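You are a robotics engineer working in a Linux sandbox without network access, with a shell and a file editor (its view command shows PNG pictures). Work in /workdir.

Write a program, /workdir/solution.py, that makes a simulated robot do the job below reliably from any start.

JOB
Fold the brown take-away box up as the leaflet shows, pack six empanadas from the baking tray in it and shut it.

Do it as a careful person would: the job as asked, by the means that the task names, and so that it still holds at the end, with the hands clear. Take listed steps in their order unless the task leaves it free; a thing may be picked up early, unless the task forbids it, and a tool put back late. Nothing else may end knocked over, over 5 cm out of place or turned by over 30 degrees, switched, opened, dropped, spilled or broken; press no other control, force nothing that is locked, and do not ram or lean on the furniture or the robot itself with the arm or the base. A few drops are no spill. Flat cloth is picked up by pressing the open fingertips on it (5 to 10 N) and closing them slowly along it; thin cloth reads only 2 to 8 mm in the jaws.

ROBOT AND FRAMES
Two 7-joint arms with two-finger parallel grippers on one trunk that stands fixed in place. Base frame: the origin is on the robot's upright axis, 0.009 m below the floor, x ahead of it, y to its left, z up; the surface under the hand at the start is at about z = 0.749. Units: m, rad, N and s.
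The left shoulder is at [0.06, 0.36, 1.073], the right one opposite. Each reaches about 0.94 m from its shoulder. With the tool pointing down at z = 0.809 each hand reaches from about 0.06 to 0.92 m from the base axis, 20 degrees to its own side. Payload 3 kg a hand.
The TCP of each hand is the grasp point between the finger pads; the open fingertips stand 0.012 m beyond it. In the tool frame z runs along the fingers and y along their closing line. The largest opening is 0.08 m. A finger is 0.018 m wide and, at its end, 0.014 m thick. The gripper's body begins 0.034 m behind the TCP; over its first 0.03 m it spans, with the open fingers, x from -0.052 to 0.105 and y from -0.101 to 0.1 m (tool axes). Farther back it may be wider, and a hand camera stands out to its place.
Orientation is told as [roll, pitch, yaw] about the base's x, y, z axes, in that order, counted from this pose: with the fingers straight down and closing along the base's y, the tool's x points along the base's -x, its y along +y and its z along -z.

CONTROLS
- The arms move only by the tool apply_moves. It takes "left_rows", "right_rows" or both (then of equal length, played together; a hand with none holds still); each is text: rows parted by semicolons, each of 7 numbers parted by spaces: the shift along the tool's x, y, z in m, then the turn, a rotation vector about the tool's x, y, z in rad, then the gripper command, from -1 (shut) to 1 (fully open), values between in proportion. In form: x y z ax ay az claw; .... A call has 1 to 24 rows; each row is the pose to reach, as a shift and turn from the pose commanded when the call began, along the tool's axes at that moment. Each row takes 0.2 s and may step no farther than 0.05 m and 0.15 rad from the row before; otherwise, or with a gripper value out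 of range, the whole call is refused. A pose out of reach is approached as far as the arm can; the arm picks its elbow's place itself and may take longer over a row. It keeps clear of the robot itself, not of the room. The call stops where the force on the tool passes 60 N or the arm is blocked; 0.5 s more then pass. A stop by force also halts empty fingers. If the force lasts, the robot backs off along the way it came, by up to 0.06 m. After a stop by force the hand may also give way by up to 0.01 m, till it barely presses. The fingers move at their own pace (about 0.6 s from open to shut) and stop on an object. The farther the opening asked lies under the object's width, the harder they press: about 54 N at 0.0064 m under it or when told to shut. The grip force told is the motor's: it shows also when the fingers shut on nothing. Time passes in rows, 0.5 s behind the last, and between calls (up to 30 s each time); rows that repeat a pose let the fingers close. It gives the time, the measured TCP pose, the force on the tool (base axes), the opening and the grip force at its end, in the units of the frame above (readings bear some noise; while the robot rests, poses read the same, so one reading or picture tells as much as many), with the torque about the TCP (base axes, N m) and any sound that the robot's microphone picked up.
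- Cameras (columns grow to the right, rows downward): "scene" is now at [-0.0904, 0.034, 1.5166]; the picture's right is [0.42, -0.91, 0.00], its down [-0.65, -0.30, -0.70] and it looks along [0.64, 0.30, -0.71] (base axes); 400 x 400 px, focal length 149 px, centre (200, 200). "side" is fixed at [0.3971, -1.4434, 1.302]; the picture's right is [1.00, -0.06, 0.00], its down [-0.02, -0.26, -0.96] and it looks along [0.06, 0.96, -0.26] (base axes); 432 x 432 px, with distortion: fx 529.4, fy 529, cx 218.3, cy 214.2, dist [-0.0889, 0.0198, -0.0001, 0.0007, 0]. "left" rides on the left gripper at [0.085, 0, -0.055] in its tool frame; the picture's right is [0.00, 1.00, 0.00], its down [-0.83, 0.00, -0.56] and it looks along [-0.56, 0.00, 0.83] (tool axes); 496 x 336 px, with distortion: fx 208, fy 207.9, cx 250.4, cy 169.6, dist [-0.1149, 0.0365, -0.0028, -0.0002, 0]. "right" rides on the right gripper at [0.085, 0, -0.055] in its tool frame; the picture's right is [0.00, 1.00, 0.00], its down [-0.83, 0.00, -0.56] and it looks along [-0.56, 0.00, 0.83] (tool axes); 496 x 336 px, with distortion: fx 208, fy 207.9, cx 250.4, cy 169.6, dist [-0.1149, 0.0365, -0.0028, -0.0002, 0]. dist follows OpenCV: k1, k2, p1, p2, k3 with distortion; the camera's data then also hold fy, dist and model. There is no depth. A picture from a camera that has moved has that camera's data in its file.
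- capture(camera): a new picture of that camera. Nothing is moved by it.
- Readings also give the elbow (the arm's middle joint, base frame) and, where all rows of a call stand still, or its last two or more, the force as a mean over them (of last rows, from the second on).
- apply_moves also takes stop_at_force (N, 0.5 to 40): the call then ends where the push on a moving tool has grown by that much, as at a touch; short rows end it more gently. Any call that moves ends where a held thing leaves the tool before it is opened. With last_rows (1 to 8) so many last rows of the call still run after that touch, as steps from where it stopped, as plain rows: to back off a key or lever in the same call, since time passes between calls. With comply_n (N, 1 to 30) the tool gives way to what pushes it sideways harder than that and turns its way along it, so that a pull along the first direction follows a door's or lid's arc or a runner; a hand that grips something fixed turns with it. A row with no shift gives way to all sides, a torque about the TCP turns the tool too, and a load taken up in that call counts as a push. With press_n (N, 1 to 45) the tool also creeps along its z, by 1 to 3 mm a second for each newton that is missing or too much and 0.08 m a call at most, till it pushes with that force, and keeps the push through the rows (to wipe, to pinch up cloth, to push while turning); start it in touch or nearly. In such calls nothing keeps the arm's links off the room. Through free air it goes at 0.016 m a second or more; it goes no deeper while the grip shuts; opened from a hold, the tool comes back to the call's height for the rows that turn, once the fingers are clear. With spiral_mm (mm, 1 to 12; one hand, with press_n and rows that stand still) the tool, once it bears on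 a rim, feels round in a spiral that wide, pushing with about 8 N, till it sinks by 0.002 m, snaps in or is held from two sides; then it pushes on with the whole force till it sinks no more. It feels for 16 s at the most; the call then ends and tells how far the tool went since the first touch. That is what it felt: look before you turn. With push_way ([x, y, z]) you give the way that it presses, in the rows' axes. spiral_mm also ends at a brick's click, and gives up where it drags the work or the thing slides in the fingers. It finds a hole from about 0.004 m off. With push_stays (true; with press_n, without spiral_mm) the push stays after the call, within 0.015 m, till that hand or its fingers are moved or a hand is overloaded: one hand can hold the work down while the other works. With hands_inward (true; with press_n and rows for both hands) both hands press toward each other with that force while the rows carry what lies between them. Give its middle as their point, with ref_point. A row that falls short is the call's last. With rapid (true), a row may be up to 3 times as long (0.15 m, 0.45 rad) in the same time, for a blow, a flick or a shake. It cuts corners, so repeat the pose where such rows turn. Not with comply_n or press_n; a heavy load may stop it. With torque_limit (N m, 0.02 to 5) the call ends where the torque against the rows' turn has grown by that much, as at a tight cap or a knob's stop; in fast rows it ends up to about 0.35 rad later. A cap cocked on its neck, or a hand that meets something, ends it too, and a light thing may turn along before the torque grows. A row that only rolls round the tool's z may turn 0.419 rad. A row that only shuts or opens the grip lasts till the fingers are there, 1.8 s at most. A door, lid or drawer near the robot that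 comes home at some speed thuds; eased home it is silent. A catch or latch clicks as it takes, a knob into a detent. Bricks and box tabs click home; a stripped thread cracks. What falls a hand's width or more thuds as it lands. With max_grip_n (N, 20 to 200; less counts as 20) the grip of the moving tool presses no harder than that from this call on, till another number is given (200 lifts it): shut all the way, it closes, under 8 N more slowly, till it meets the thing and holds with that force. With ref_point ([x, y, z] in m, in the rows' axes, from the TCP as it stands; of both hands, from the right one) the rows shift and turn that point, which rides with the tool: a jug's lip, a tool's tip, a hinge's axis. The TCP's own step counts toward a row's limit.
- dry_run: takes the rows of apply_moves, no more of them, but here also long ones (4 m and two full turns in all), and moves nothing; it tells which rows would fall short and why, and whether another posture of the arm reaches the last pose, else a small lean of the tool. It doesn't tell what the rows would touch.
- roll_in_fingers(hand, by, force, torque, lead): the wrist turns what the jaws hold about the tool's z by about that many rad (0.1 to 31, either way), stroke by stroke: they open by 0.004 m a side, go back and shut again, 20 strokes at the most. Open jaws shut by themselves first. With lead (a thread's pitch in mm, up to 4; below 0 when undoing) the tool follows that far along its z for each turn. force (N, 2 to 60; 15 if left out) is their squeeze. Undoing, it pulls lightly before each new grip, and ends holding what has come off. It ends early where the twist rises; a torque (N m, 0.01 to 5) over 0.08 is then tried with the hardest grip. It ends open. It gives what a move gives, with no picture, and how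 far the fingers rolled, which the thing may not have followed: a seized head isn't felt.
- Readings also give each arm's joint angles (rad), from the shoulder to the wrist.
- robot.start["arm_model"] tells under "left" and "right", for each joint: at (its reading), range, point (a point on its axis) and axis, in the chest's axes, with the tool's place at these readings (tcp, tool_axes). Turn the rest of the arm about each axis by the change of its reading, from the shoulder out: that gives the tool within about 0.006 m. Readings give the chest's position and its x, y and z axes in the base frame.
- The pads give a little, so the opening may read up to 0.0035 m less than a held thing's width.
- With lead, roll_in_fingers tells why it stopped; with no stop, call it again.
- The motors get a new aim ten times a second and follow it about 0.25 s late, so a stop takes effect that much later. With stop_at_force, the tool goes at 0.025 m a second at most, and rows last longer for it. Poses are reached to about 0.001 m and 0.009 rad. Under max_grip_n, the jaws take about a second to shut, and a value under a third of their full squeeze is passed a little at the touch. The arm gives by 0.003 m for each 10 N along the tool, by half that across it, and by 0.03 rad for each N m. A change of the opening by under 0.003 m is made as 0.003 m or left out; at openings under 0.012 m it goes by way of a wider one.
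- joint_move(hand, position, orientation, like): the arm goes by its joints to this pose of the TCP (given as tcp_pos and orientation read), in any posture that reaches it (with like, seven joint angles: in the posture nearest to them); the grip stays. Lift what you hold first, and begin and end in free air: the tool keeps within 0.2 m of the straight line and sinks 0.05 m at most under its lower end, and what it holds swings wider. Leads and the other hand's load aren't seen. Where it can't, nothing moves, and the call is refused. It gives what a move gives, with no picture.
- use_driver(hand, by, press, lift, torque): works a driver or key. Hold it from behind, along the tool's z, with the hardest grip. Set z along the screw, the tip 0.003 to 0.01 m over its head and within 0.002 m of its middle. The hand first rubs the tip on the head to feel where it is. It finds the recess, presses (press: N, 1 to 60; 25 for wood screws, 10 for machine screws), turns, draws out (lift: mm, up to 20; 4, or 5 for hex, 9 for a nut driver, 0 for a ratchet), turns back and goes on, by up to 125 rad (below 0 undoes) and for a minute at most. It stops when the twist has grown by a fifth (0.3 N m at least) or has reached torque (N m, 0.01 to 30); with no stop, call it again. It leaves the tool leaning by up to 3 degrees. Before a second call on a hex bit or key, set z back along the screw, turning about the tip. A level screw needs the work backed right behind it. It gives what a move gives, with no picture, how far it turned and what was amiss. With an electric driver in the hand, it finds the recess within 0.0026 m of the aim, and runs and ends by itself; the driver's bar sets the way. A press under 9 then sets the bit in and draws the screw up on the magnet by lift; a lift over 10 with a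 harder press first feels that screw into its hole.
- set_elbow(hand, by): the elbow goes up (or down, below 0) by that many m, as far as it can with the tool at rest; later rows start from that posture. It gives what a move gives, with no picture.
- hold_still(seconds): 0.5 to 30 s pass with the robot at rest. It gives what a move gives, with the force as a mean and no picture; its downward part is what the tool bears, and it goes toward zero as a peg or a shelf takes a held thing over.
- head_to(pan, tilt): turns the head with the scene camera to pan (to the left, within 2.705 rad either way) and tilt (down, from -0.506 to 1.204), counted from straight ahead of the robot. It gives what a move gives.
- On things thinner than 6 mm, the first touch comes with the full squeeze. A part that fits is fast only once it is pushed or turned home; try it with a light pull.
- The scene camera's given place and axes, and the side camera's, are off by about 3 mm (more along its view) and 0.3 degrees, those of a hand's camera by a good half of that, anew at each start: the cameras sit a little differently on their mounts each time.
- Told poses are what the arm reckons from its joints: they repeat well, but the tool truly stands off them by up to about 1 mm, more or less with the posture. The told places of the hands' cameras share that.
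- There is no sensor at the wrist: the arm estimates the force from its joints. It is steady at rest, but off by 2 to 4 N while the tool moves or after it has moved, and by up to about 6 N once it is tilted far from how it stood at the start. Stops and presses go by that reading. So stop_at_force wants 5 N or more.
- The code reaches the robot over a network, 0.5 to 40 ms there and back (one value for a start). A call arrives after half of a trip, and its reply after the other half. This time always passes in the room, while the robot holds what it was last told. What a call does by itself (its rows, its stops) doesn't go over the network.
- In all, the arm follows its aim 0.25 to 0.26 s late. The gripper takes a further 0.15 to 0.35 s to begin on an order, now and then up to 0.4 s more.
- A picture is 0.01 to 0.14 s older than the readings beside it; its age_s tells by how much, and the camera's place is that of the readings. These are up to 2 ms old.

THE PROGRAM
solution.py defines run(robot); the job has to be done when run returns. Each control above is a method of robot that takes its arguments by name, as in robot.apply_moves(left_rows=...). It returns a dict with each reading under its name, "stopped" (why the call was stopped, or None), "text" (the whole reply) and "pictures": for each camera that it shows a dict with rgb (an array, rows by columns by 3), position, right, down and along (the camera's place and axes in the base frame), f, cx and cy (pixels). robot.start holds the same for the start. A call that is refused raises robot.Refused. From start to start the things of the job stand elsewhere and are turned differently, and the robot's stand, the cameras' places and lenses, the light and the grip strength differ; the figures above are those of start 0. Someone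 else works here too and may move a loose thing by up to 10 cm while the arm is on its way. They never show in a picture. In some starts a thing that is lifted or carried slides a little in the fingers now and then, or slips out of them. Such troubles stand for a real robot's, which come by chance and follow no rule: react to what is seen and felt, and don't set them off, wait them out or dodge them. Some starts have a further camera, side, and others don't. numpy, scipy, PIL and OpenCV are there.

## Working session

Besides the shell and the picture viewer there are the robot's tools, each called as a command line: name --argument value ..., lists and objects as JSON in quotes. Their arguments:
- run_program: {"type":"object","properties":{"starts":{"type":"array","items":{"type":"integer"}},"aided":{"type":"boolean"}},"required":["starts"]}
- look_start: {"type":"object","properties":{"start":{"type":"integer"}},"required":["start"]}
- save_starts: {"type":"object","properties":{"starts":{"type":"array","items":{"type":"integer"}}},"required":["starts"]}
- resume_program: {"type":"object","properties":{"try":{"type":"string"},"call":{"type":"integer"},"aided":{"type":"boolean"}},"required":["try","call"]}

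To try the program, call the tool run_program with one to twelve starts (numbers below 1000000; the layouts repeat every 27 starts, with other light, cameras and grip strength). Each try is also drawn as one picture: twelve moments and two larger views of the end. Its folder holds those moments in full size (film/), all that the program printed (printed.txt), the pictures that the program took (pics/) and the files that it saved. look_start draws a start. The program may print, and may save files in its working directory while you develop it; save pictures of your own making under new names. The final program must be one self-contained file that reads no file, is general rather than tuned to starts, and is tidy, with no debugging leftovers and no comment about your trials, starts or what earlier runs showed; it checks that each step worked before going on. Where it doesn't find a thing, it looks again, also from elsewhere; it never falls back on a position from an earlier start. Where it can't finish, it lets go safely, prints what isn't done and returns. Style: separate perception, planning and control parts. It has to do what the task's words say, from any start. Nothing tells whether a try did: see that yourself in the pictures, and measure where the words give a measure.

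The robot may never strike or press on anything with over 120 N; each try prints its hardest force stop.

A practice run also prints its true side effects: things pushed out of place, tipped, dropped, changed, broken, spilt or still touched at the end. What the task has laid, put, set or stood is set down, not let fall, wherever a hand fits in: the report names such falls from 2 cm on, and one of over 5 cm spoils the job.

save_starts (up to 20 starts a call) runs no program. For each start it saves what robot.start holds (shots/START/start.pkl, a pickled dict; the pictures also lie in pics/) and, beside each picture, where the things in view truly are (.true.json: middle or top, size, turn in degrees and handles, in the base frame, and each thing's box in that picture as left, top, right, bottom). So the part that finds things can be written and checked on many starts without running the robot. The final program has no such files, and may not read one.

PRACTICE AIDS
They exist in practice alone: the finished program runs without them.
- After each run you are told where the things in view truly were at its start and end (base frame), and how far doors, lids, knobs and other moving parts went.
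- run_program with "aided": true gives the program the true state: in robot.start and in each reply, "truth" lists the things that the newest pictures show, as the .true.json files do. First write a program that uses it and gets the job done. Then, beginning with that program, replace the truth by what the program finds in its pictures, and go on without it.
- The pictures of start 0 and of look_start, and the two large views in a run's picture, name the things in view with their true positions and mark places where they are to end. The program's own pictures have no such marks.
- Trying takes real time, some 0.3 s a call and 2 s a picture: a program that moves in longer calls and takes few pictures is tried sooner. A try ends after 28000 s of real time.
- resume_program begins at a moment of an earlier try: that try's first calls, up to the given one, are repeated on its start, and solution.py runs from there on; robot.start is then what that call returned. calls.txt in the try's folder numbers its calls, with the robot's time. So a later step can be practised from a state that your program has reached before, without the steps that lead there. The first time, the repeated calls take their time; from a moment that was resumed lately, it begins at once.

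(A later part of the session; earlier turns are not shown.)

View /workdir/runs/079_start4/film.png

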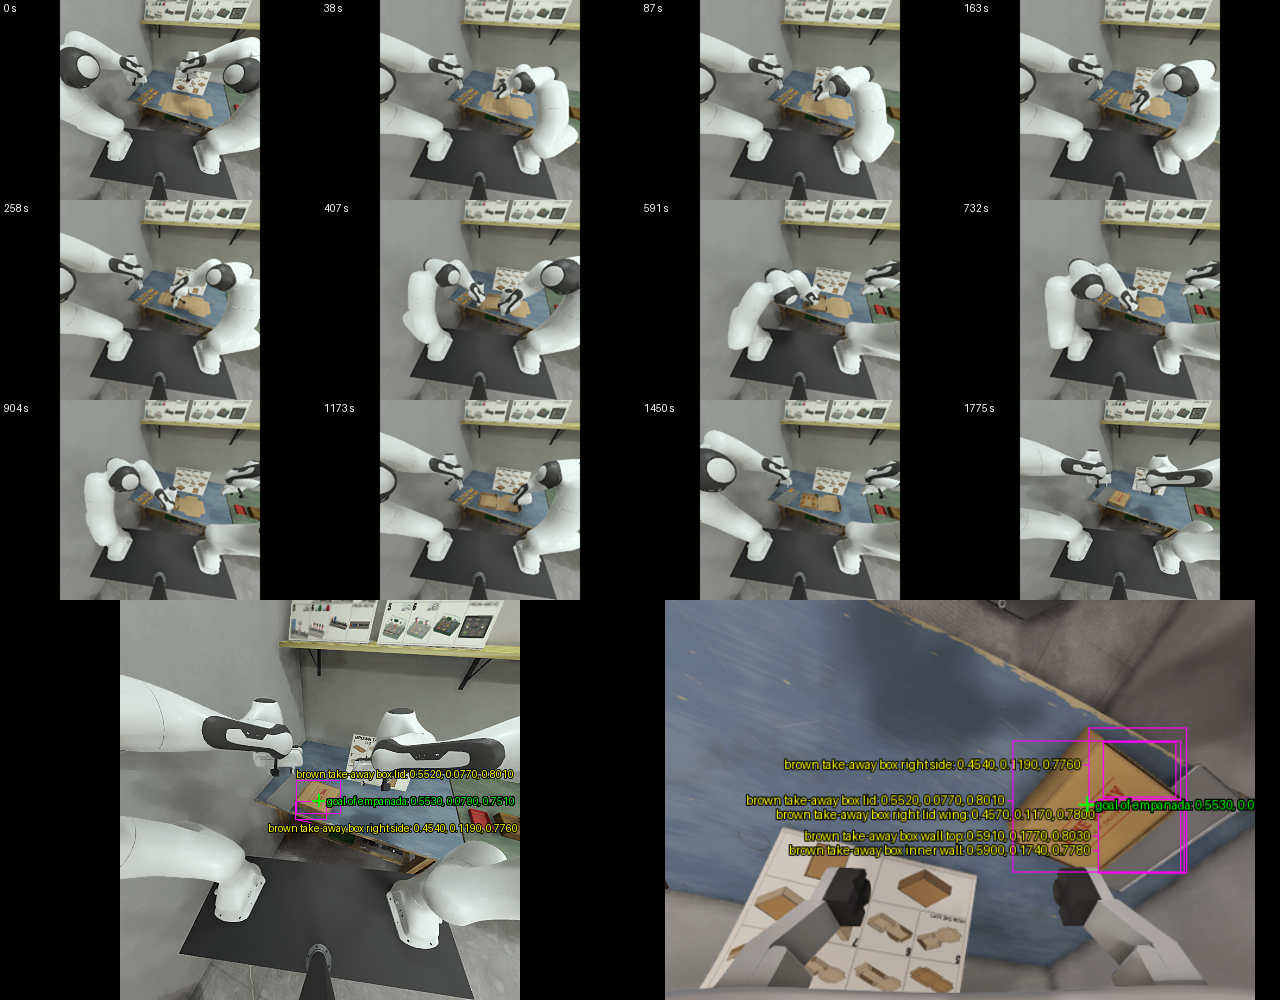

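```bash
cd /workdir && wc -l src/*.py && ls runs | tail -20
```

```text
    97 src/base.py
     8 src/cam.py
    92 src/dev.py
   160 src/e1.py
   160 src/s1_geometry.py
   444 src/s2_perception.py
   240 src/s3_planning.py
   203 src/s4_arms.py
   349 src/s5_fold.py
   195 src/s6_pack.py
   230 src/s7_lid.py
    74 src/s8_job.py
    11 src/x.py
    11 src/x2.py
     3 src/x3.py
    13 src/x4.py
  2290 total
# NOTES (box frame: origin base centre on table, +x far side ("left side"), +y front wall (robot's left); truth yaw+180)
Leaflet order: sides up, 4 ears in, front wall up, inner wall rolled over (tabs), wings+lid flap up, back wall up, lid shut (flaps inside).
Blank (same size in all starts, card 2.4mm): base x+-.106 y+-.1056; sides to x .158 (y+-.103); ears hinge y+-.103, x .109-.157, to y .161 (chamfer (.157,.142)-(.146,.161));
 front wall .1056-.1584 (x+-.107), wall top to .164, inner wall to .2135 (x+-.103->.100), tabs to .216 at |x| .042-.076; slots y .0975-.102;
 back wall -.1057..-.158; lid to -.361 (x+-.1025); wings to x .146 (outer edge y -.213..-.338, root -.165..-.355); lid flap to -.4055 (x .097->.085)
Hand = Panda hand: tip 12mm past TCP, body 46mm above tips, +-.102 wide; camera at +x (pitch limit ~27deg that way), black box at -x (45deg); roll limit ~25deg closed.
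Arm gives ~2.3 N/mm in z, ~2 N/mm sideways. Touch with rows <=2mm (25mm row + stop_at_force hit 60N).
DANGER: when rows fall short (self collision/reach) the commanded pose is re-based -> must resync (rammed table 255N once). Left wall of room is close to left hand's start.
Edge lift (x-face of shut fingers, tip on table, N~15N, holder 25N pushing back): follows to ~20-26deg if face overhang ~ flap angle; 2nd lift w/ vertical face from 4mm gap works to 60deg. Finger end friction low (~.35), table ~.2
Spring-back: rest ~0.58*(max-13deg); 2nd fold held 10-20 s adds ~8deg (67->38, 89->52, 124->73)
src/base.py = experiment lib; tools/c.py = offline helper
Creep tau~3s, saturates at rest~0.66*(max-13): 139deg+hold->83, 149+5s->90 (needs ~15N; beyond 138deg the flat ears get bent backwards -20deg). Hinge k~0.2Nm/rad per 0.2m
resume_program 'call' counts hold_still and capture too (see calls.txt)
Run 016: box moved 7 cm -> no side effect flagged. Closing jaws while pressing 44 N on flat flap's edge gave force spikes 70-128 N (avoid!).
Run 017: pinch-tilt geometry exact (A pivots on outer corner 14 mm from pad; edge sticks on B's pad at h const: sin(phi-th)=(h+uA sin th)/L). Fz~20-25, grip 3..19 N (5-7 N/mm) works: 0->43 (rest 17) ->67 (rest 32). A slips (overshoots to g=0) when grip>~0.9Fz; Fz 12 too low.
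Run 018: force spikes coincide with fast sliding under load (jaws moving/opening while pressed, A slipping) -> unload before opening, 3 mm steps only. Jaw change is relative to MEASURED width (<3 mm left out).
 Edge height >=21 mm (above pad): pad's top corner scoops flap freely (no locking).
Run 019/020: src/e1.py Stroke.stick (0->50/55, rest 26-28) + Stroke.fold (->136, rest 79; th=clip(.6*(phi-25),th0,25)) work. First lift needs B really ON the table at squeeze (hover 0.5 mm fails).
Run 022: e1.py ear() works (152->88); B must pass side's end wider (side may be 73deg; got 30 N). Pre-crease of inner wall goes all into H3 (141->82), H2 stays 1.
073_start6
074_start6
075_start0
075_start12
075_start17
075_start5
076_start12
076_start13
076_start19
076_start26
076_start3
076_start7
077_start13
078_start13
079_start1
079_start12
079_start2
079_start26
079_start3
079_start4
```

```bash
cd /workdir && cat src/s1_geometry.py src/s4_arms.py
```

```text
"""Fold a take-away box, pack six empanadas in it and shut it, with two arms.

Parts: geometry (frames, the hand, the box), perception, planning, control
(arms and skills) and the job. Lengths are in metres, angles in degrees.
"""
import re
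from collections import namedtuple
from contextlib import suppress
from itertools import product

import cv2
import numpy as np
from scipy import ndimage
from scipy.optimize import least_squares
from scipy.spatial.transform import Rotation

# ======================================================================
# Geometry
# ======================================================================

HANDS = ('left', 'right')
OTHER = {'left': 'right', 'right': 'left'}
DOWN = np.diag([-1.0, 1.0, -1.0])   # tool axes: fingers down, closing along y
OPEN = 0.08                         # largest opening of the jaws
TIP = 0.012                         # fingertips beyond the TCP
FINGER = 0.014                      # a fingertip's thickness
HALF_FINGER = 0.009                 # half of a finger's width
BODY = 0.0466                       # the hand's body behind the fingertips
PAD = 0.018                         # height of a finger's pad
TABLE_GUESS = 0.749                 # the told height of the table, till it is measured

Pose = namedtuple('Pose', 'pos axes width', defaults=(None, None, None))


class Trouble(Exception):
    """A step could not be done."""


def vec(*values):
    return np.array(values, float)


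def sin(degrees):
    return np.sin(np.radians(degrees))


def cos(degrees):
    return np.cos(np.radians(degrees))


def wrap(degrees):
    return (degrees + 180.0) % 360.0 - 180.0


def heading(direction):
    return np.degrees(np.arctan2(direction[1], direction[0]))


def turn(axis, degrees):
    return Rotation.from_rotvec(np.radians(degrees) * np.asarray(axis, float)).as_matrix()


def about_x(degrees):
    return turn((1, 0, 0), degrees)


def about_z(degrees):
    return turn((0, 0, 1), degrees)


def fingertips_at(point, axes, width=None):
    return Pose(np.asarray(point, float) - axes[:, 2] * TIP, axes, width)


# The box's frame: origin on the table under the middle of its floor, +y toward
# the front wall, -y toward the lid. Panels are given as they lie in the blank.
CARD = 0.0024
SIDE_X, FRONT_Y, EAR_Y, WING_X = 0.106, 0.1056, 0.103, 0.1025
WALL, LID, WING, FLAP = 0.0524, 0.203, 0.0435, 0.0445
TOP_Y, INNER_Y, INNER_WALL = 0.1584, 0.164, 0.0551
LID_Y = -FRONT_Y - WALL
FLAP_Y = LID_Y - LID

Panel = namedtuple('Panel', 'parent hinge outward outline')


def blank_panels():
    """The panels of the blank by name, each after the one that it hangs on."""
    def mirrored(*half):
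        return list(half) + [(-x, y) for x, y in reversed(half)]

    panels = {
        'floor': Panel(None, None, None, mirrored((SIDE_X, -FRONT_Y), (SIDE_X, FRONT_Y))),
        'front': Panel('floor', (0, FRONT_Y), (0, 1), mirrored((0.107, FRONT_Y), (0.107, TOP_Y))),
        'top': Panel('front', (0, TOP_Y), (0, 1), mirrored((0.104, TOP_Y), (0.104, INNER_Y))),
        'inner': Panel('top', (0, INNER_Y), (0, 1), mirrored(
            (0.103, INNER_Y), (0.100, 0.2135), (0.076, 0.2135), (0.074, 0.2168),
            (0.044, 0.2168), (0.042, 0.2135))),
        'back': Panel('floor', (0, -FRONT_Y), (0, -1), mirrored((0.107, -FRONT_Y), (0.107, LID_Y))),
        'lid': Panel('back', (0, LID_Y), (0, -1), mirrored((WING_X, LID_Y), (WING_X, FLAP_Y))),
        'flap': Panel('lid', (0, FLAP_Y), (0, -1), mirrored((0.097, FLAP_Y), (0.085, FLAP_Y - FLAP))),
    }
    for sx in (-1, 1):
        rim = SIDE_X + WALL
        panels['side', sx] = Panel('floor', (sx * SIDE_X, 0), (sx, 0), [
            (sx * x, y) for x, y in ((SIDE_X, -EAR_Y), (rim, -EAR_Y), (rim, EAR_Y), (SIDE_X, EAR_Y))])
        panels['wing', sx] = Panel('lid', (sx * WING_X, -0.275), (sx, 0), [
            (sx * x, y) for x, y in ((WING_X, -0.165), (0.114, -0.169), (0.131, -0.187),
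                                     (0.146, -0.213), (0.146, -0.338), (WING_X, -0.355))])
        for sy in (-1, 1):
            panels['ear', sx, sy] = Panel(('side', sx), (0, sy * EAR_Y), (0, sy), [
                (sx * x, sy * y) for x, y in ((0.109, EAR_Y), (0.1565, EAR_Y), (0.1565, 0.143),
                                              (0.146, 0.1615), (0.109, 0.1615))])
    return panels


PANELS = blank_panels()


def along_outline(outline, spacing):
    """Points all round a polygon, its corners among them."""
    corners = np.array(outline, float)
    points = []
    for a, b in zip(corners, np.roll(corners, -1, 0)):
        count = int(np.ceil(np.linalg.norm(b - a) / spacing))
        points.extend(a + (b - a) * k / count for k in range(count))
    return np.array(points)


class Box:
    """Where the box is, how large it is and how far each crease is folded."""

    def __init__(self, state):
        self.state = {'scale': 1.0, **dict.fromkeys(PANELS, 0.0), **state}
        self.origin = vec(self['x'], self['y'], self['z'])
        self.axes = about_z(self['yaw'])
        self.place = vec(self['x'], self['y'], self['yaw'])

    def __getitem__(self, name):
        return self.state[name]

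    def changed(self, values):
        return Box({**self.state, **values})

    def to_base(self, points):
        return self.origin + self['scale'] * np.asarray(points, float) @ self.axes.T

    def from_base(self, points):
        return (np.asarray(points, float) - self.origin) @ self.axes / self['scale']

    def folds(self):
        """For each panel the turn and shift that take it from the blank to its place."""
        folds = {'floor': (np.eye(3), np.zeros(3))}
        for name, panel in PANELS.items():
            if panel.parent:
                axes, shift = folds[panel.parent]
                hinge = vec(*panel.hinge, CARD / 2)
                own = axes @ turn((panel.outward[1], -panel.outward[0], 0), self[name])
                folds[name] = (own, shift + axes @ hinge - own @ hinge)
        return folds


# ======================================================================
# Control: the arms
# ======================================================================

HOVER = 0.15    # height of the TCP over the table at which a hand travels and looks


class Arms:
    """Moves the hands through poses of the base frame and keeps the last readings."""

    def __init__(self, robot):
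        self.robot = robot
        self.readings = robot.start
        self.clicks = 0
        self.aim = {hand: self.pose(hand) for hand in HANDS}
        self.idle_force = {hand: np.zeros(3) for hand in HANDS}

    def pose(self, hand):
        axes = Rotation.from_euler('xyz', self.readings[hand + '_orientation']).as_matrix() @ DOWN
        return Pose(np.array(self.readings[hand + '_tcp_pos']), axes, self.readings[hand + '_width'])

    def force(self, hand):
        return np.array(self.readings[hand + '_wrist_force']) - self.idle_force[hand]

    def grip(self, hand):
        return self.readings[hand + '_grip_force']

    def aim_here(self, hand):
        self.aim[hand] = self.pose(hand)._replace(width=self.aim[hand].width)

    def settle(self, hand):
        """In free air: counts further moves from the measured pose, and forces from the present one."""
        self.aim_here(hand)
        self.idle_force[hand] += self.force(hand)

    def untwist(self, hand):
        """In free air: untwists the upper arm, which else swings the elbow out when the hand is drawn back."""
        pan, lift, twist, *others = self.readings[hand + '_joint angles']
        if abs(twist) > 0.3:
            with suppress(self.robot.Refused):
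                self.take(self.robot.joint_move(
                    hand=hand, position=list(self.readings[hand + '_tcp_pos']),
                    orientation=list(self.readings[hand + '_orientation']),
                    like=[pan + twist * np.cos(lift), lift * np.cos(twist), 0.0, *others]))

    def wait(self, seconds):
        self.take(self.robot.hold_still(seconds=seconds))

    def take(self, reply):
        self.readings = reply
        self.clicks += sum(line.count('click') for line in reply['text'].splitlines() if 'heard' in line)

    def rows_through(self, hand, poses, step, swing):
        rows, last = [], self.aim[hand]
        for pose in poses:
            pose = Pose(*(old if new is None else new for old, new in zip(last, pose)))
            shift, twist = pose.pos - last.pos, Rotation.from_matrix(last.axes.T @ pose.axes).as_rotvec()
            count = max(1, int(max(np.linalg.norm(shift) / step, np.linalg.norm(twist) / swing) + 0.99))
            rows += [Pose(last.pos + shift * k / count,
                          last.axes @ Rotation.from_rotvec(twist * k / count).as_matrix(), pose.width)
                     for k in range(1, count + 1)]
            last = pose
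        return rows

    def move(self, hand, poses, step=0.045, swing=0.14, **options):
        """Goes through the poses; it gives False where stop_at_force ended the move early."""
        return self.move_together({hand: poses}, step, swing, **options)

    def rows_text(self, hand, rows):
        aim = self.aim[hand]
        return ';'.join(' '.join('%.5f' % value for value in (
            *(row.pos - aim.pos) @ aim.axes, *Rotation.from_matrix(aim.axes.T @ row.axes).as_rotvec(),
            np.clip(2 * row.width / OPEN - 1, -1, 1))) for row in rows)

    def move_together(self, paths, step=0.045, swing=0.14, **options):
        while any(paths.values()):
            paths = {hand: self.rows_through(hand, poses, step, swing) for hand, poses in paths.items()}
            count = min(24, max(map(len, paths.values())))
            batches = {hand: (rows + (rows[-1:] or [self.aim[hand]]) * count)[:count] for hand, rows in paths.items()}
            texts = {hand + '_rows': self.rows_text(hand, rows) for hand, rows in batches.items()}
            self.take(self.robot.apply_moves(**texts, **options))
            stopped = self.readings['stopped'] or ''
            if 'out of reach' in self.readings['text']:
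                stopped = 'a hand fell short of its aim'
            for hand, rows in batches.items():
                self.aim[hand] = rows[-1]
                if stopped:
                    self.aim_here(hand)
            if 'as much as was asked' in stopped:
                return False
            if 'left the tool' in stopped:
                row = re.search(r'row (\d+)', stopped)
                count = max(0, int(row.group(1)) - 1) if row else 0
            elif stopped:
                raise Trouble(stopped)
            paths = {hand: rows[count:] for hand, rows in paths.items()}
        return True


class Bench:
    """The robot at the table: what it knows of the box, and moves in the box's frame."""

    def __init__(self, robot):
        self.robot = robot
        self.arms = Arms(robot)
        self.eyes = Eyes(robot, self.arms)
        self.box = self.planner = None
        self.resting = set()
        self.steps_left = []

    def survey(self):
        """Finds the blank, the table's height and edges, the tray and what else stands about."""
        for _ in range(3):
            first = [self.eyes.view(camera) for camera in (*HANDS, 'scene')]
            self.box = find_blank(first, TABLE_GUESS)
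            self.planner = Planner(self.robot.start, self.box)
            for hand in ('right', 'left'):
                self.travel(hand, self.planner.survey_pose(hand, self.box))
            views = [self.eyes.view(hand) for hand in HANDS]
            self.box, agreement = fit_box(find_blank(views, TABLE_GUESS), views,
                                          {**POSE_SPREADS, 'z': 0.02, 'scale': 0.02})
            if abs(self.box['scale'] - 1) < 0.015:    # too little to be told from a change of height
                self.box, agreement = fit_box(self.box.changed({'scale': 1.0}), views, {**POSE_SPREADS, 'z': 0.02})
            if agreement > AGREED:
                useful = [view for view in first[:2] if likeness(self.box, [view]) >= 0]
                self.planner.learn(Room(views + useful, self.box))
                return
        raise Trouble('the flat box is not found')

    def look(self, hands, unsure=None, earlier=()):
        """Finds the box afresh from where the hands are, or else from over the table's edge."""
        box, agreement = track_box(self.box, [*earlier, *map(self.eyes.view, hands)], unsure or {})
        if agreement >= AGREED:
            self.box = box
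            return
        here = self.arms.aim[hands[0]]
        self.look_around(hands[:1], unsure)
        self.travel(hands[0], here)

    def glance(self, hand):
        """Finds the box afresh if the hand sees it well from where it is."""
        box, agreement = track_box(self.box, [self.eyes.view(hand)], {})
        if agreement >= AGREED:
            self.box = box

    def look_around(self, hands=HANDS, unsure=None):
        """Takes hands back to where they overlook the table and finds the box from there."""
        for hand in hands:
            self.travel(hand, self.planner.lookout_pose(hand, self.box))
        box, agreement = track_box(self.box, [self.eyes.view(hand) for hand in HANDS], unsure or {})
        if agreement < AGREED - 0.15:
            raise Trouble('the box is lost from sight')
        self.box = box

    def in_base(self, pose):
        return Pose(None if pose.pos is None else self.box.to_base(pose.pos),
                    None if pose.axes is None else self.box.axes @ pose.axes, pose.width)

    def in_box(self, pose):
        return Pose(self.box.from_base(pose.pos), self.box.axes.T @ pose.axes, pose.width)

    def go(self, hand, *poses, **options):
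        return self.arms.move(hand, [self.in_base(pose) for pose in poses], **options)

    def go_together(self, paths, **options):
        self.arms.move_together({hand: list(map(self.in_base, poses)) for hand, poses in paths.items()}, **options)

    def upright(self, hand, point, yaw):
        """Axes in the box's frame with the fingers down at this yaw, or half a turn on if that is easier."""
        place = self.box.to_base(point)
        return about_z(min(yaw, yaw + 180, key=lambda option: self.planner.wrist_yaw(
            hand, place, option + self.box['yaw'])[1])) @ DOWN

    def travel(self, hand, goal, **options):
        """Rises, then crosses to a pose of the base frame in free air, turning the wrist the way it can."""
        self.resting.discard(hand)
        here = self.arms.aim[hand]
        top = vec(*here.pos[:2], max(here.pos[2], min(goal.pos[2], self.box['z'] + HOVER)))
        yaws = [self.planner.wrist_yaw(hand, pose.pos, heading(pose.axes[:, 1]) - 90)[0] for pose in (here, goal)]
        poses = [Pose(top), goal]
        if abs(yaws[1] - yaws[0]) > 120:
            poses.insert(1, Pose((top + goal.pos) / 2, about_z(np.mean(yaws)) @ DOWN))
        self.arms.move(hand, poses, **options)
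        self.arms.untwist(hand)
        self.arms.settle(hand)

    def hover(self, hand, point, axes, width=OPEN, height=HOVER):
        self.travel(hand, self.in_base(Pose(vec(*point[:2], height), axes, width)))

    def rest(self, hand):
        if hand not in self.resting:
            self.travel(hand, self.planner.rest_pose(hand, self.box))
            self.resting.add(hand)

    def let_go(self, hand, width=OPEN):
        """Takes the load off a hand, opens it and lifts it clear."""
        here = self.arms.pose(hand)
        eased = here.pos + (0, 0, 0.003)
        top = vec(*here.pos[:2], max(eased[2], self.box['z'] + HOVER))
        self.arms.move(hand, [Pose(eased, here.axes)] * 3 + [Pose(width=width)] * 5 + [Pose(top)], 0.02)
        self.arms.settle(hand)
```

```bash
cd /workdir && cat src/s7_lid.py src/s8_job.py
```

```text
# ======================================================================
# Control: the lid
# ======================================================================

LOOSE_LID = {'back': (0, 92), 'lid': (0, 96)}
WINGS_UPRIGHT = {('wing', sx): 88.0 for sx in (-1, 1)}
# How far the lid has swung from lying open (0) to shut (180) when ...
LIFTED = 8                          # a finger gets under its end
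WINGS_ABOVE, WINGS_IN = 123, 148    # its wings are still above the sides, and well between them
FLAP_ABOVE, FLAP_IN = 163, 170      # its flap is still above the front wall, and well behind it
LID_X = 0.048                       # where a finger pushes the lid, with the other one beside it
WING_FREE, WING_PUSHED = 42, 103    # a fingertip's angle about a wing's crease, beside the wing and pushing it in
ROUND_CORNER = (-0.14, 0.12)        # the helper's way between the front wall and the near wing


def on_lid(swung, x, along, inward):
    """A point so far along the lid from its crease and so far off its inner face."""
    back = min(swung, 90)
    crease = vec(x, -FRONT_Y - WALL * cos(back), CARD / 2 + WALL * sin(back))
    return crease + about_x(-swung) @ vec(0, -along, inward)


def behind_lid(swung, spot, roll=0.0, width=OPEN, gap=0.0):
    """The pose with a fingertip on the lid's outside, at a spot (x, along)."""
    pitch = np.interp(swung, (22, 70, 133, 183), (50, 45, 45, -5))
    axes = about_x(pitch) @ turn((0, 1, 0), roll) @ about_z(90) @ DOWN
    return Pose(on_lid(swung, *spot, -CARD / 2 - gap) - axes @ vec(-HALF_FINGER, width / 2, TIP), axes, width)


def under_lid(swung, gap=0.0):
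    """The pose with the lid's end riding on a finger, which gets behind the lid as that rises."""
    depth = np.interp(swung, (10, 40, 90, 110), (0.014, 0.022, 0.03, 0.044))
    if swung > 42:
        return behind_lid(swung, (LID_X, LID - depth))
    axes = about_x(np.interp(swung, (8, 22, 40), (33, 50, 48))) @ about_z(90) @ DOWN
    end = on_lid(swung, LID_X, LID + CARD / 2 + gap, -CARD / 2)
    return Pose(end - axes @ vec(-HALF_FINGER, OPEN / 2, TIP - depth), axes, OPEN)


def round_wing(angle):
    """How far from the box's middle and off the lid a fingertip is that goes round with a wing, without rubbing."""
    return WING_X + CARD / 2 + 0.027 * cos(angle), 0.027 * sin(angle)


def at_far_wing(swung, spot, angle):
    """The pose with one fingertip on the lid and the other one at the far wing."""
    across = vec(*round_wing(angle)) - (spot[0], -CARD / 2)
    return behind_lid(swung, spot, heading(across), min(np.linalg.norm(across), OPEN))


def at_near_wing(swung, angle, gap=0.0):
    """The pose with a fingertip at the near wing's end and the hand's body over the lid."""
    axes, (x, inward) = turn((0, 1, 0), -18) @ DOWN, round_wing(angle)
    tip = on_lid(swung, -x - gap, 0.171, inward)
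    return Pose(tip - axes @ vec(-HALF_FINGER, (OPEN + FINGER) / 2, TIP), axes, OPEN)


def before_box(y, z, lean):
    """The pose with the edge of the fingertips at y, z and the hand leaning away from the front wall."""
    axes = about_x(-lean) @ about_z(-90) @ DOWN
    return Pose(vec(0.025, y, z) - axes @ vec(-HALF_FINGER, 0, TIP), axes, OPEN)


def astride_side(sx, back, width):
    """The pose with the fingers round a side's front end, or so far back from it, the hand leaning clear of the lid."""
    axes = about_x(-29) @ about_z(-90) @ DOWN
    return fingertips_at(vec(sx * SIDE_X, 0.07, 0.039) - back * axes[:, 2], axes, width)


class Lid:
    """One hand swings the lid over; the other steadies the box and helps to tuck the wings and the flap in."""

    def __init__(self, bench):
        self.bench, self.arms = bench, bench.arms
        self.hand, self.helper = bench.planner.hand_at[-1], bench.planner.hand_at[1]
        self.spot = (LID_X, 0.159)

    def swung(self):
        """Looks at how far the lid has swung."""
        self.bench.hover(self.hand, (-0.03, -0.27), DOWN, height=0.28)
        self.bench.look([self.hand], LOOSE_LID)
        return self.bench.box['back'] + self.bench.box['lid']

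    def follow(self, swung):
        """Lets the helper look where the box has slid, and notes where on the lid the finger then is."""
        bench = self.bench
        bench.box = bench.box.changed({'back': 90.0, 'lid': swung - 90.0})
        bench.glance(self.helper)
        self.arms.aim_here(self.hand)
        pos, axes, width = bench.in_box(self.arms.aim[self.hand])
        tip = pos + axes @ vec(-HALF_FINGER, width / 2, TIP)
        self.spot = (tip[0], np.linalg.norm(tip - on_lid(swung, tip[0], 0, 0)))
        if abs(tip[0] - LID_X) > 0.03 or not 0.1 < self.spot[1] < LID:
            raise Trouble('the box has slid away under the hand')

    def hold_box(self):
        """The helper takes a side, since the box is too light to stay put while the lid is raised."""
        bench, helper = self.bench, self.helper
        sx = max((-1, 1), key=lambda side: min(0.03, *(
            bench.planner.leeway(helper, bench.box.to_base((side * SIDE_X, y, 0))) for y in (0.17, 0.21))))
        bench.hover(helper, (0, 0.21), about_z(-90) @ DOWN, height=0.2)
        bench.glance(helper)
        bench.travel(helper, bench.in_base(astride_side(sx, 0.09, 0.036)))
        bench.go(helper, astride_side(sx, 0, 0.036), step=0.015)
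        pinch(bench, helper)

    def release_box(self):
        bench, helper = self.bench, self.helper
        pos, axes, _ = self.arms.aim[helper]
        self.arms.move(helper, [Pose(width=0.036)] * 5 + [Pose(pos - 0.03 * axes[:, 2])], 0.015)
        bench.go(helper, before_box(0.19, 0.1, 25))
        bench.hover(helper, (0, 0.21), about_z(-90) @ DOWN, height=0.2)

    def lift_by_flap(self, start):
        """Creases the back wall by swinging the lid up, so that its end stays off the table."""
        bench, hand = self.bench, self.hand

        def at(swung, width, inward=0.032):
            return Pose(on_lid(swung, 0, LID + 0.003, inward), about_x(6 - 0.9 * swung) @ DOWN, width)

        bench.travel(hand, bench.in_base(at(start, 0.05, 0.13)))
        bench.go(hand, at(start, 0.05), step=0.02)
        pinch(bench, hand)
        bench.go(hand, *[at(swung, 0) for swung in np.linspace(start, 65 + 2 * start, 14)], step=0.01)
        self.arms.wait(6)
        bench.go(hand, *[at(swung, 0) for swung in range(55, 14, -10)], step=0.015)
        bench.go(hand, at(15, 0.05))
        bench.go(hand, at(15, 0.05, 0.1), step=0.02)

    def swing_up(self):
        """Gets a finger under the lid's end and swings the lid past upright."""
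        bench, hand = self.bench, self.hand
        under = under_lid(LIFTED, 0.015)
        bench.hover(hand, (under.pos[0], -0.42), about_z(90) @ DOWN, height=0.2)
        bench.go(hand, under._replace(pos=under.pos + (0, -0.02, 0.06)), under, step=0.02, max_grip_n=200)
        bench.go(hand, *[under_lid(swung) for swung in (*range(10, WINGS_ABOVE, 5), WINGS_ABOVE + 4)], step=0.01)
        self.arms.wait(6)
        bench.go(hand, under_lid(WINGS_ABOVE), at_far_wing(WINGS_ABOVE, self.spot, WING_FREE), step=0.003)

    def bring_over(self, swung):
        """Brings the lid from where it lies to just above the sides."""
        holding = swung < WINGS_ABOVE - 8
        if holding:
            self.hold_box()
        if swung < LIFTED:
            self.lift_by_flap(max(swung, 0.0))
            self.bench.box = self.bench.box.changed({'back': 12.0})
            if self.swung() < LIFTED:
                raise Trouble('the lid does not stay off the table')
        self.swing_up()
        if holding:
            self.release_box()

    def guide_wings(self, stages):
        """Moves both hands through stages (the lid's swing, the wings' angle)."""
        self.bench.go_together({self.hand: [at_far_wing(swung, self.spot, angle) for swung, angle in stages],
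                                self.helper: [at_near_wing(*stage) for stage in stages]})

    def tuck_wings(self):
        """Each hand holds a wing in while the lid goes down between the sides."""
        bench, hand, helper = self.bench, self.hand, self.helper
        squeeze = np.repeat(np.linspace(WING_FREE, WING_PUSHED, 8), 3)
        bench.hover(helper, ROUND_CORNER, about_z(-45) @ DOWN, height=0.22)
        bench.travel(helper, bench.in_base(at_near_wing(WINGS_ABOVE, WING_FREE, 0.025)))
        for _ in range(3):
            self.follow(WINGS_ABOVE)
            self.guide_wings([(WINGS_ABOVE, angle) for angle in squeeze])
            box, agreement = track_box(bench.box.changed(WINGS_UPRIGHT), [bench.eyes.view(helper)], {})
            if agreement < AGREED or abs(box['yaw'] - bench.box['yaw']) < 4.5:
                break
            self.guide_wings([(WINGS_ABOVE, angle) for angle in squeeze[::-1]])
        else:
            raise Trouble('the box turns away when its wings are pushed in')
        self.guide_wings([(swung, WING_PUSHED) for swung in np.linspace(WINGS_ABOVE, WINGS_IN, 48)])
        self.guide_wings([(WINGS_IN, angle) for angle in squeeze[::-1]])
        bench.go(helper, at_near_wing(WINGS_IN, WING_FREE, 0.025))
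        bench.hover(helper, ROUND_CORNER, about_z(-45) @ DOWN, height=0.22)
        bench.go(hand, behind_lid(WINGS_IN, self.spot), step=0.002)
        bench.box = bench.box.changed(WINGS_UPRIGHT)

    def tuck_flap(self, start):
        """The helper holds the flap in while the lid goes down behind the front wall."""
        bench, hand, helper = self.bench, self.hand, self.helper
        bench.hover(helper, (0, 0.23), about_z(-90) @ DOWN, height=0.2)
        self.follow(start)
        bench.go(hand, *[behind_lid(swung, self.spot) for swung in np.linspace(start, FLAP_ABOVE, 16)])
        self.follow(FLAP_ABOVE)
        bench.go(helper, before_box(0.16, 0.11, 45), before_box(0.125, 0.083, 45), step=0.02)
        self.arms.settle(helper)
        bench.go(helper, before_box(0.091, 0.083, 45), step=0.003)
        bench.go_together({hand: [behind_lid(FLAP_IN, self.spot)], helper: [before_box(0.092, 0.075, 45)]}, step=0.002)
        bench.go(helper, before_box(0.12, 0.085, 45), before_box(0.16, 0.12, 45), step=0.02)
        bench.hover(helper, (0, 0.25), about_z(-90) @ DOWN, height=0.2)
        bench.rest(helper)

    def press_home(self):
        """Holds the lid down till its creases have set; the wings then keep it shut."""
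        bench, hand = self.bench, self.hand
        bench.go(hand, behind_lid(175, self.spot), behind_lid(181.5, self.spot), step=0.002, stop_at_force=15)
        self.arms.wait(8)
        bench.go(hand, behind_lid(180, self.spot, gap=0.03), step=0.005)
        bench.go(hand, behind_lid(180, self.spot, gap=0.21))
        bench.box = bench.box.changed({'back': 90.0, 'lid': 90.0})

    def check(self):
        bench = self.bench
        bench.look_around((self.hand, self.helper), LOOSE_LID)
        if bench.box['back'] < 82 or bench.box['back'] + bench.box['lid'] < 176.5:
            raise Trouble('the lid does not stay down')
        bench.look(HANDS, {('wing', sx): (0, 90) for sx in (-1, 1)})
        if min(bench.box['wing', sx] for sx in (-1, 1)) < 60:
            raise Trouble('a wing of the lid sticks out')

    def shut(self):
        bench = self.bench
        bench.rest(self.helper)
        swung = self.swung()
        if swung < WINGS_IN - 8:
            self.bring_over(swung)
            self.tuck_wings()
            swung = WINGS_IN
        else:
            bench.hover(self.hand, (0.09, -0.1), about_z(90) @ DOWN, height=0.27)
            bench.go(self.hand, behind_lid(swung, self.spot, gap=0.04), behind_lid(swung, self.spot), step=0.01)
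        if swung < FLAP_IN:
            self.tuck_flap(swung)
        self.press_home()
        self.check()


# ======================================================================
# The job
# ======================================================================

Step = namedtuple('Step', 'key words action loose')     # loose: the creases that it moves, with their ranges
ATTEMPTS = 3


def job_steps(bench):
    """The leaflet's steps in their order, with the packing before the lid is shut."""
    def crease(name, words, length, enough, farthest):
        return Step(name, words, lambda: Crease(bench, name, length).fold(enough, farthest), {name: (0, 110)})

    def ears(sy, words):
        return Step(('ears', sy), words, lambda: fold_ears(bench, sy), loose_ears(sy))

    sides = sorted((-1, 1), key=lambda sx: bench.planner.shortfall(('side', sx), bench.box.place[None], 0.004)[0])
    return [
        *(crease(('side', sx), 'fold a side up', WALL, 72, 138) for sx in sides),
        ears(1, 'fold the front ears in'),
        ears(-1, 'fold the back ears in'),
        crease('top', 'crease the inner wall', INNER_WALL, 55, 120),
        Step('front', 'lock the front wall', lambda: close_front_wall(bench), {'front': (0, 92), 'inner': (0, 96)}),
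        *(crease(('wing', sx), 'fold a wing of the lid up', WING, 48, 102) for sx in sides),
        crease('flap', 'fold the flap of the lid up', FLAP, 74, 140),
        Step('pack', 'pack the empanadas', lambda: Packer(bench).pack(), {}),
        Step('lid', 'shut the lid', lambda: Lid(bench).shut(), LOOSE_LID),
    ]


def free_hands(bench):
    """Lets go of everything and lifts both hands clear, as far as that can be done."""
    for hand in HANDS:
        try:
            bench.let_go(hand)
        except (Trouble, bench.robot.Refused) as trouble:
            print('The %s hand could not be lifted clear: %s' % (hand, trouble))


def do_step(bench, step):
    """Does a step; after a mishap it lets go, looks at the box again and tries anew."""
    for attempt in range(ATTEMPTS):
        try:
            if attempt:
                free_hands(bench)
                for hand in HANDS:
                    bench.rest(hand)
                bench.look_around(HANDS, step.loose)
            make_room(bench)
            step.action()
            return
        except Trouble as trouble:
            if attempt == ATTEMPTS - 1:
                raise
            print('Trying again to %s: %s' % (step.words, trouble))


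def run(robot):
    bench = Bench(robot)
    steps = [Step(None, 'find, fold, pack and shut the box', None, {})]
    try:
        bench.survey()
        steps = job_steps(bench)
        while steps:
            bench.steps_left = [step.key for step in steps]
            do_step(bench, steps[0])
            steps.pop(0)
        print('The box is folded, packed with six empanadas and shut.')
    except (Trouble, robot.Refused) as trouble:
        if bench.box is not None:
            free_hands(bench)
        print('Stopped: %s. Not done: %s.' % (trouble, '; '.join(step.words for step in steps)))
```

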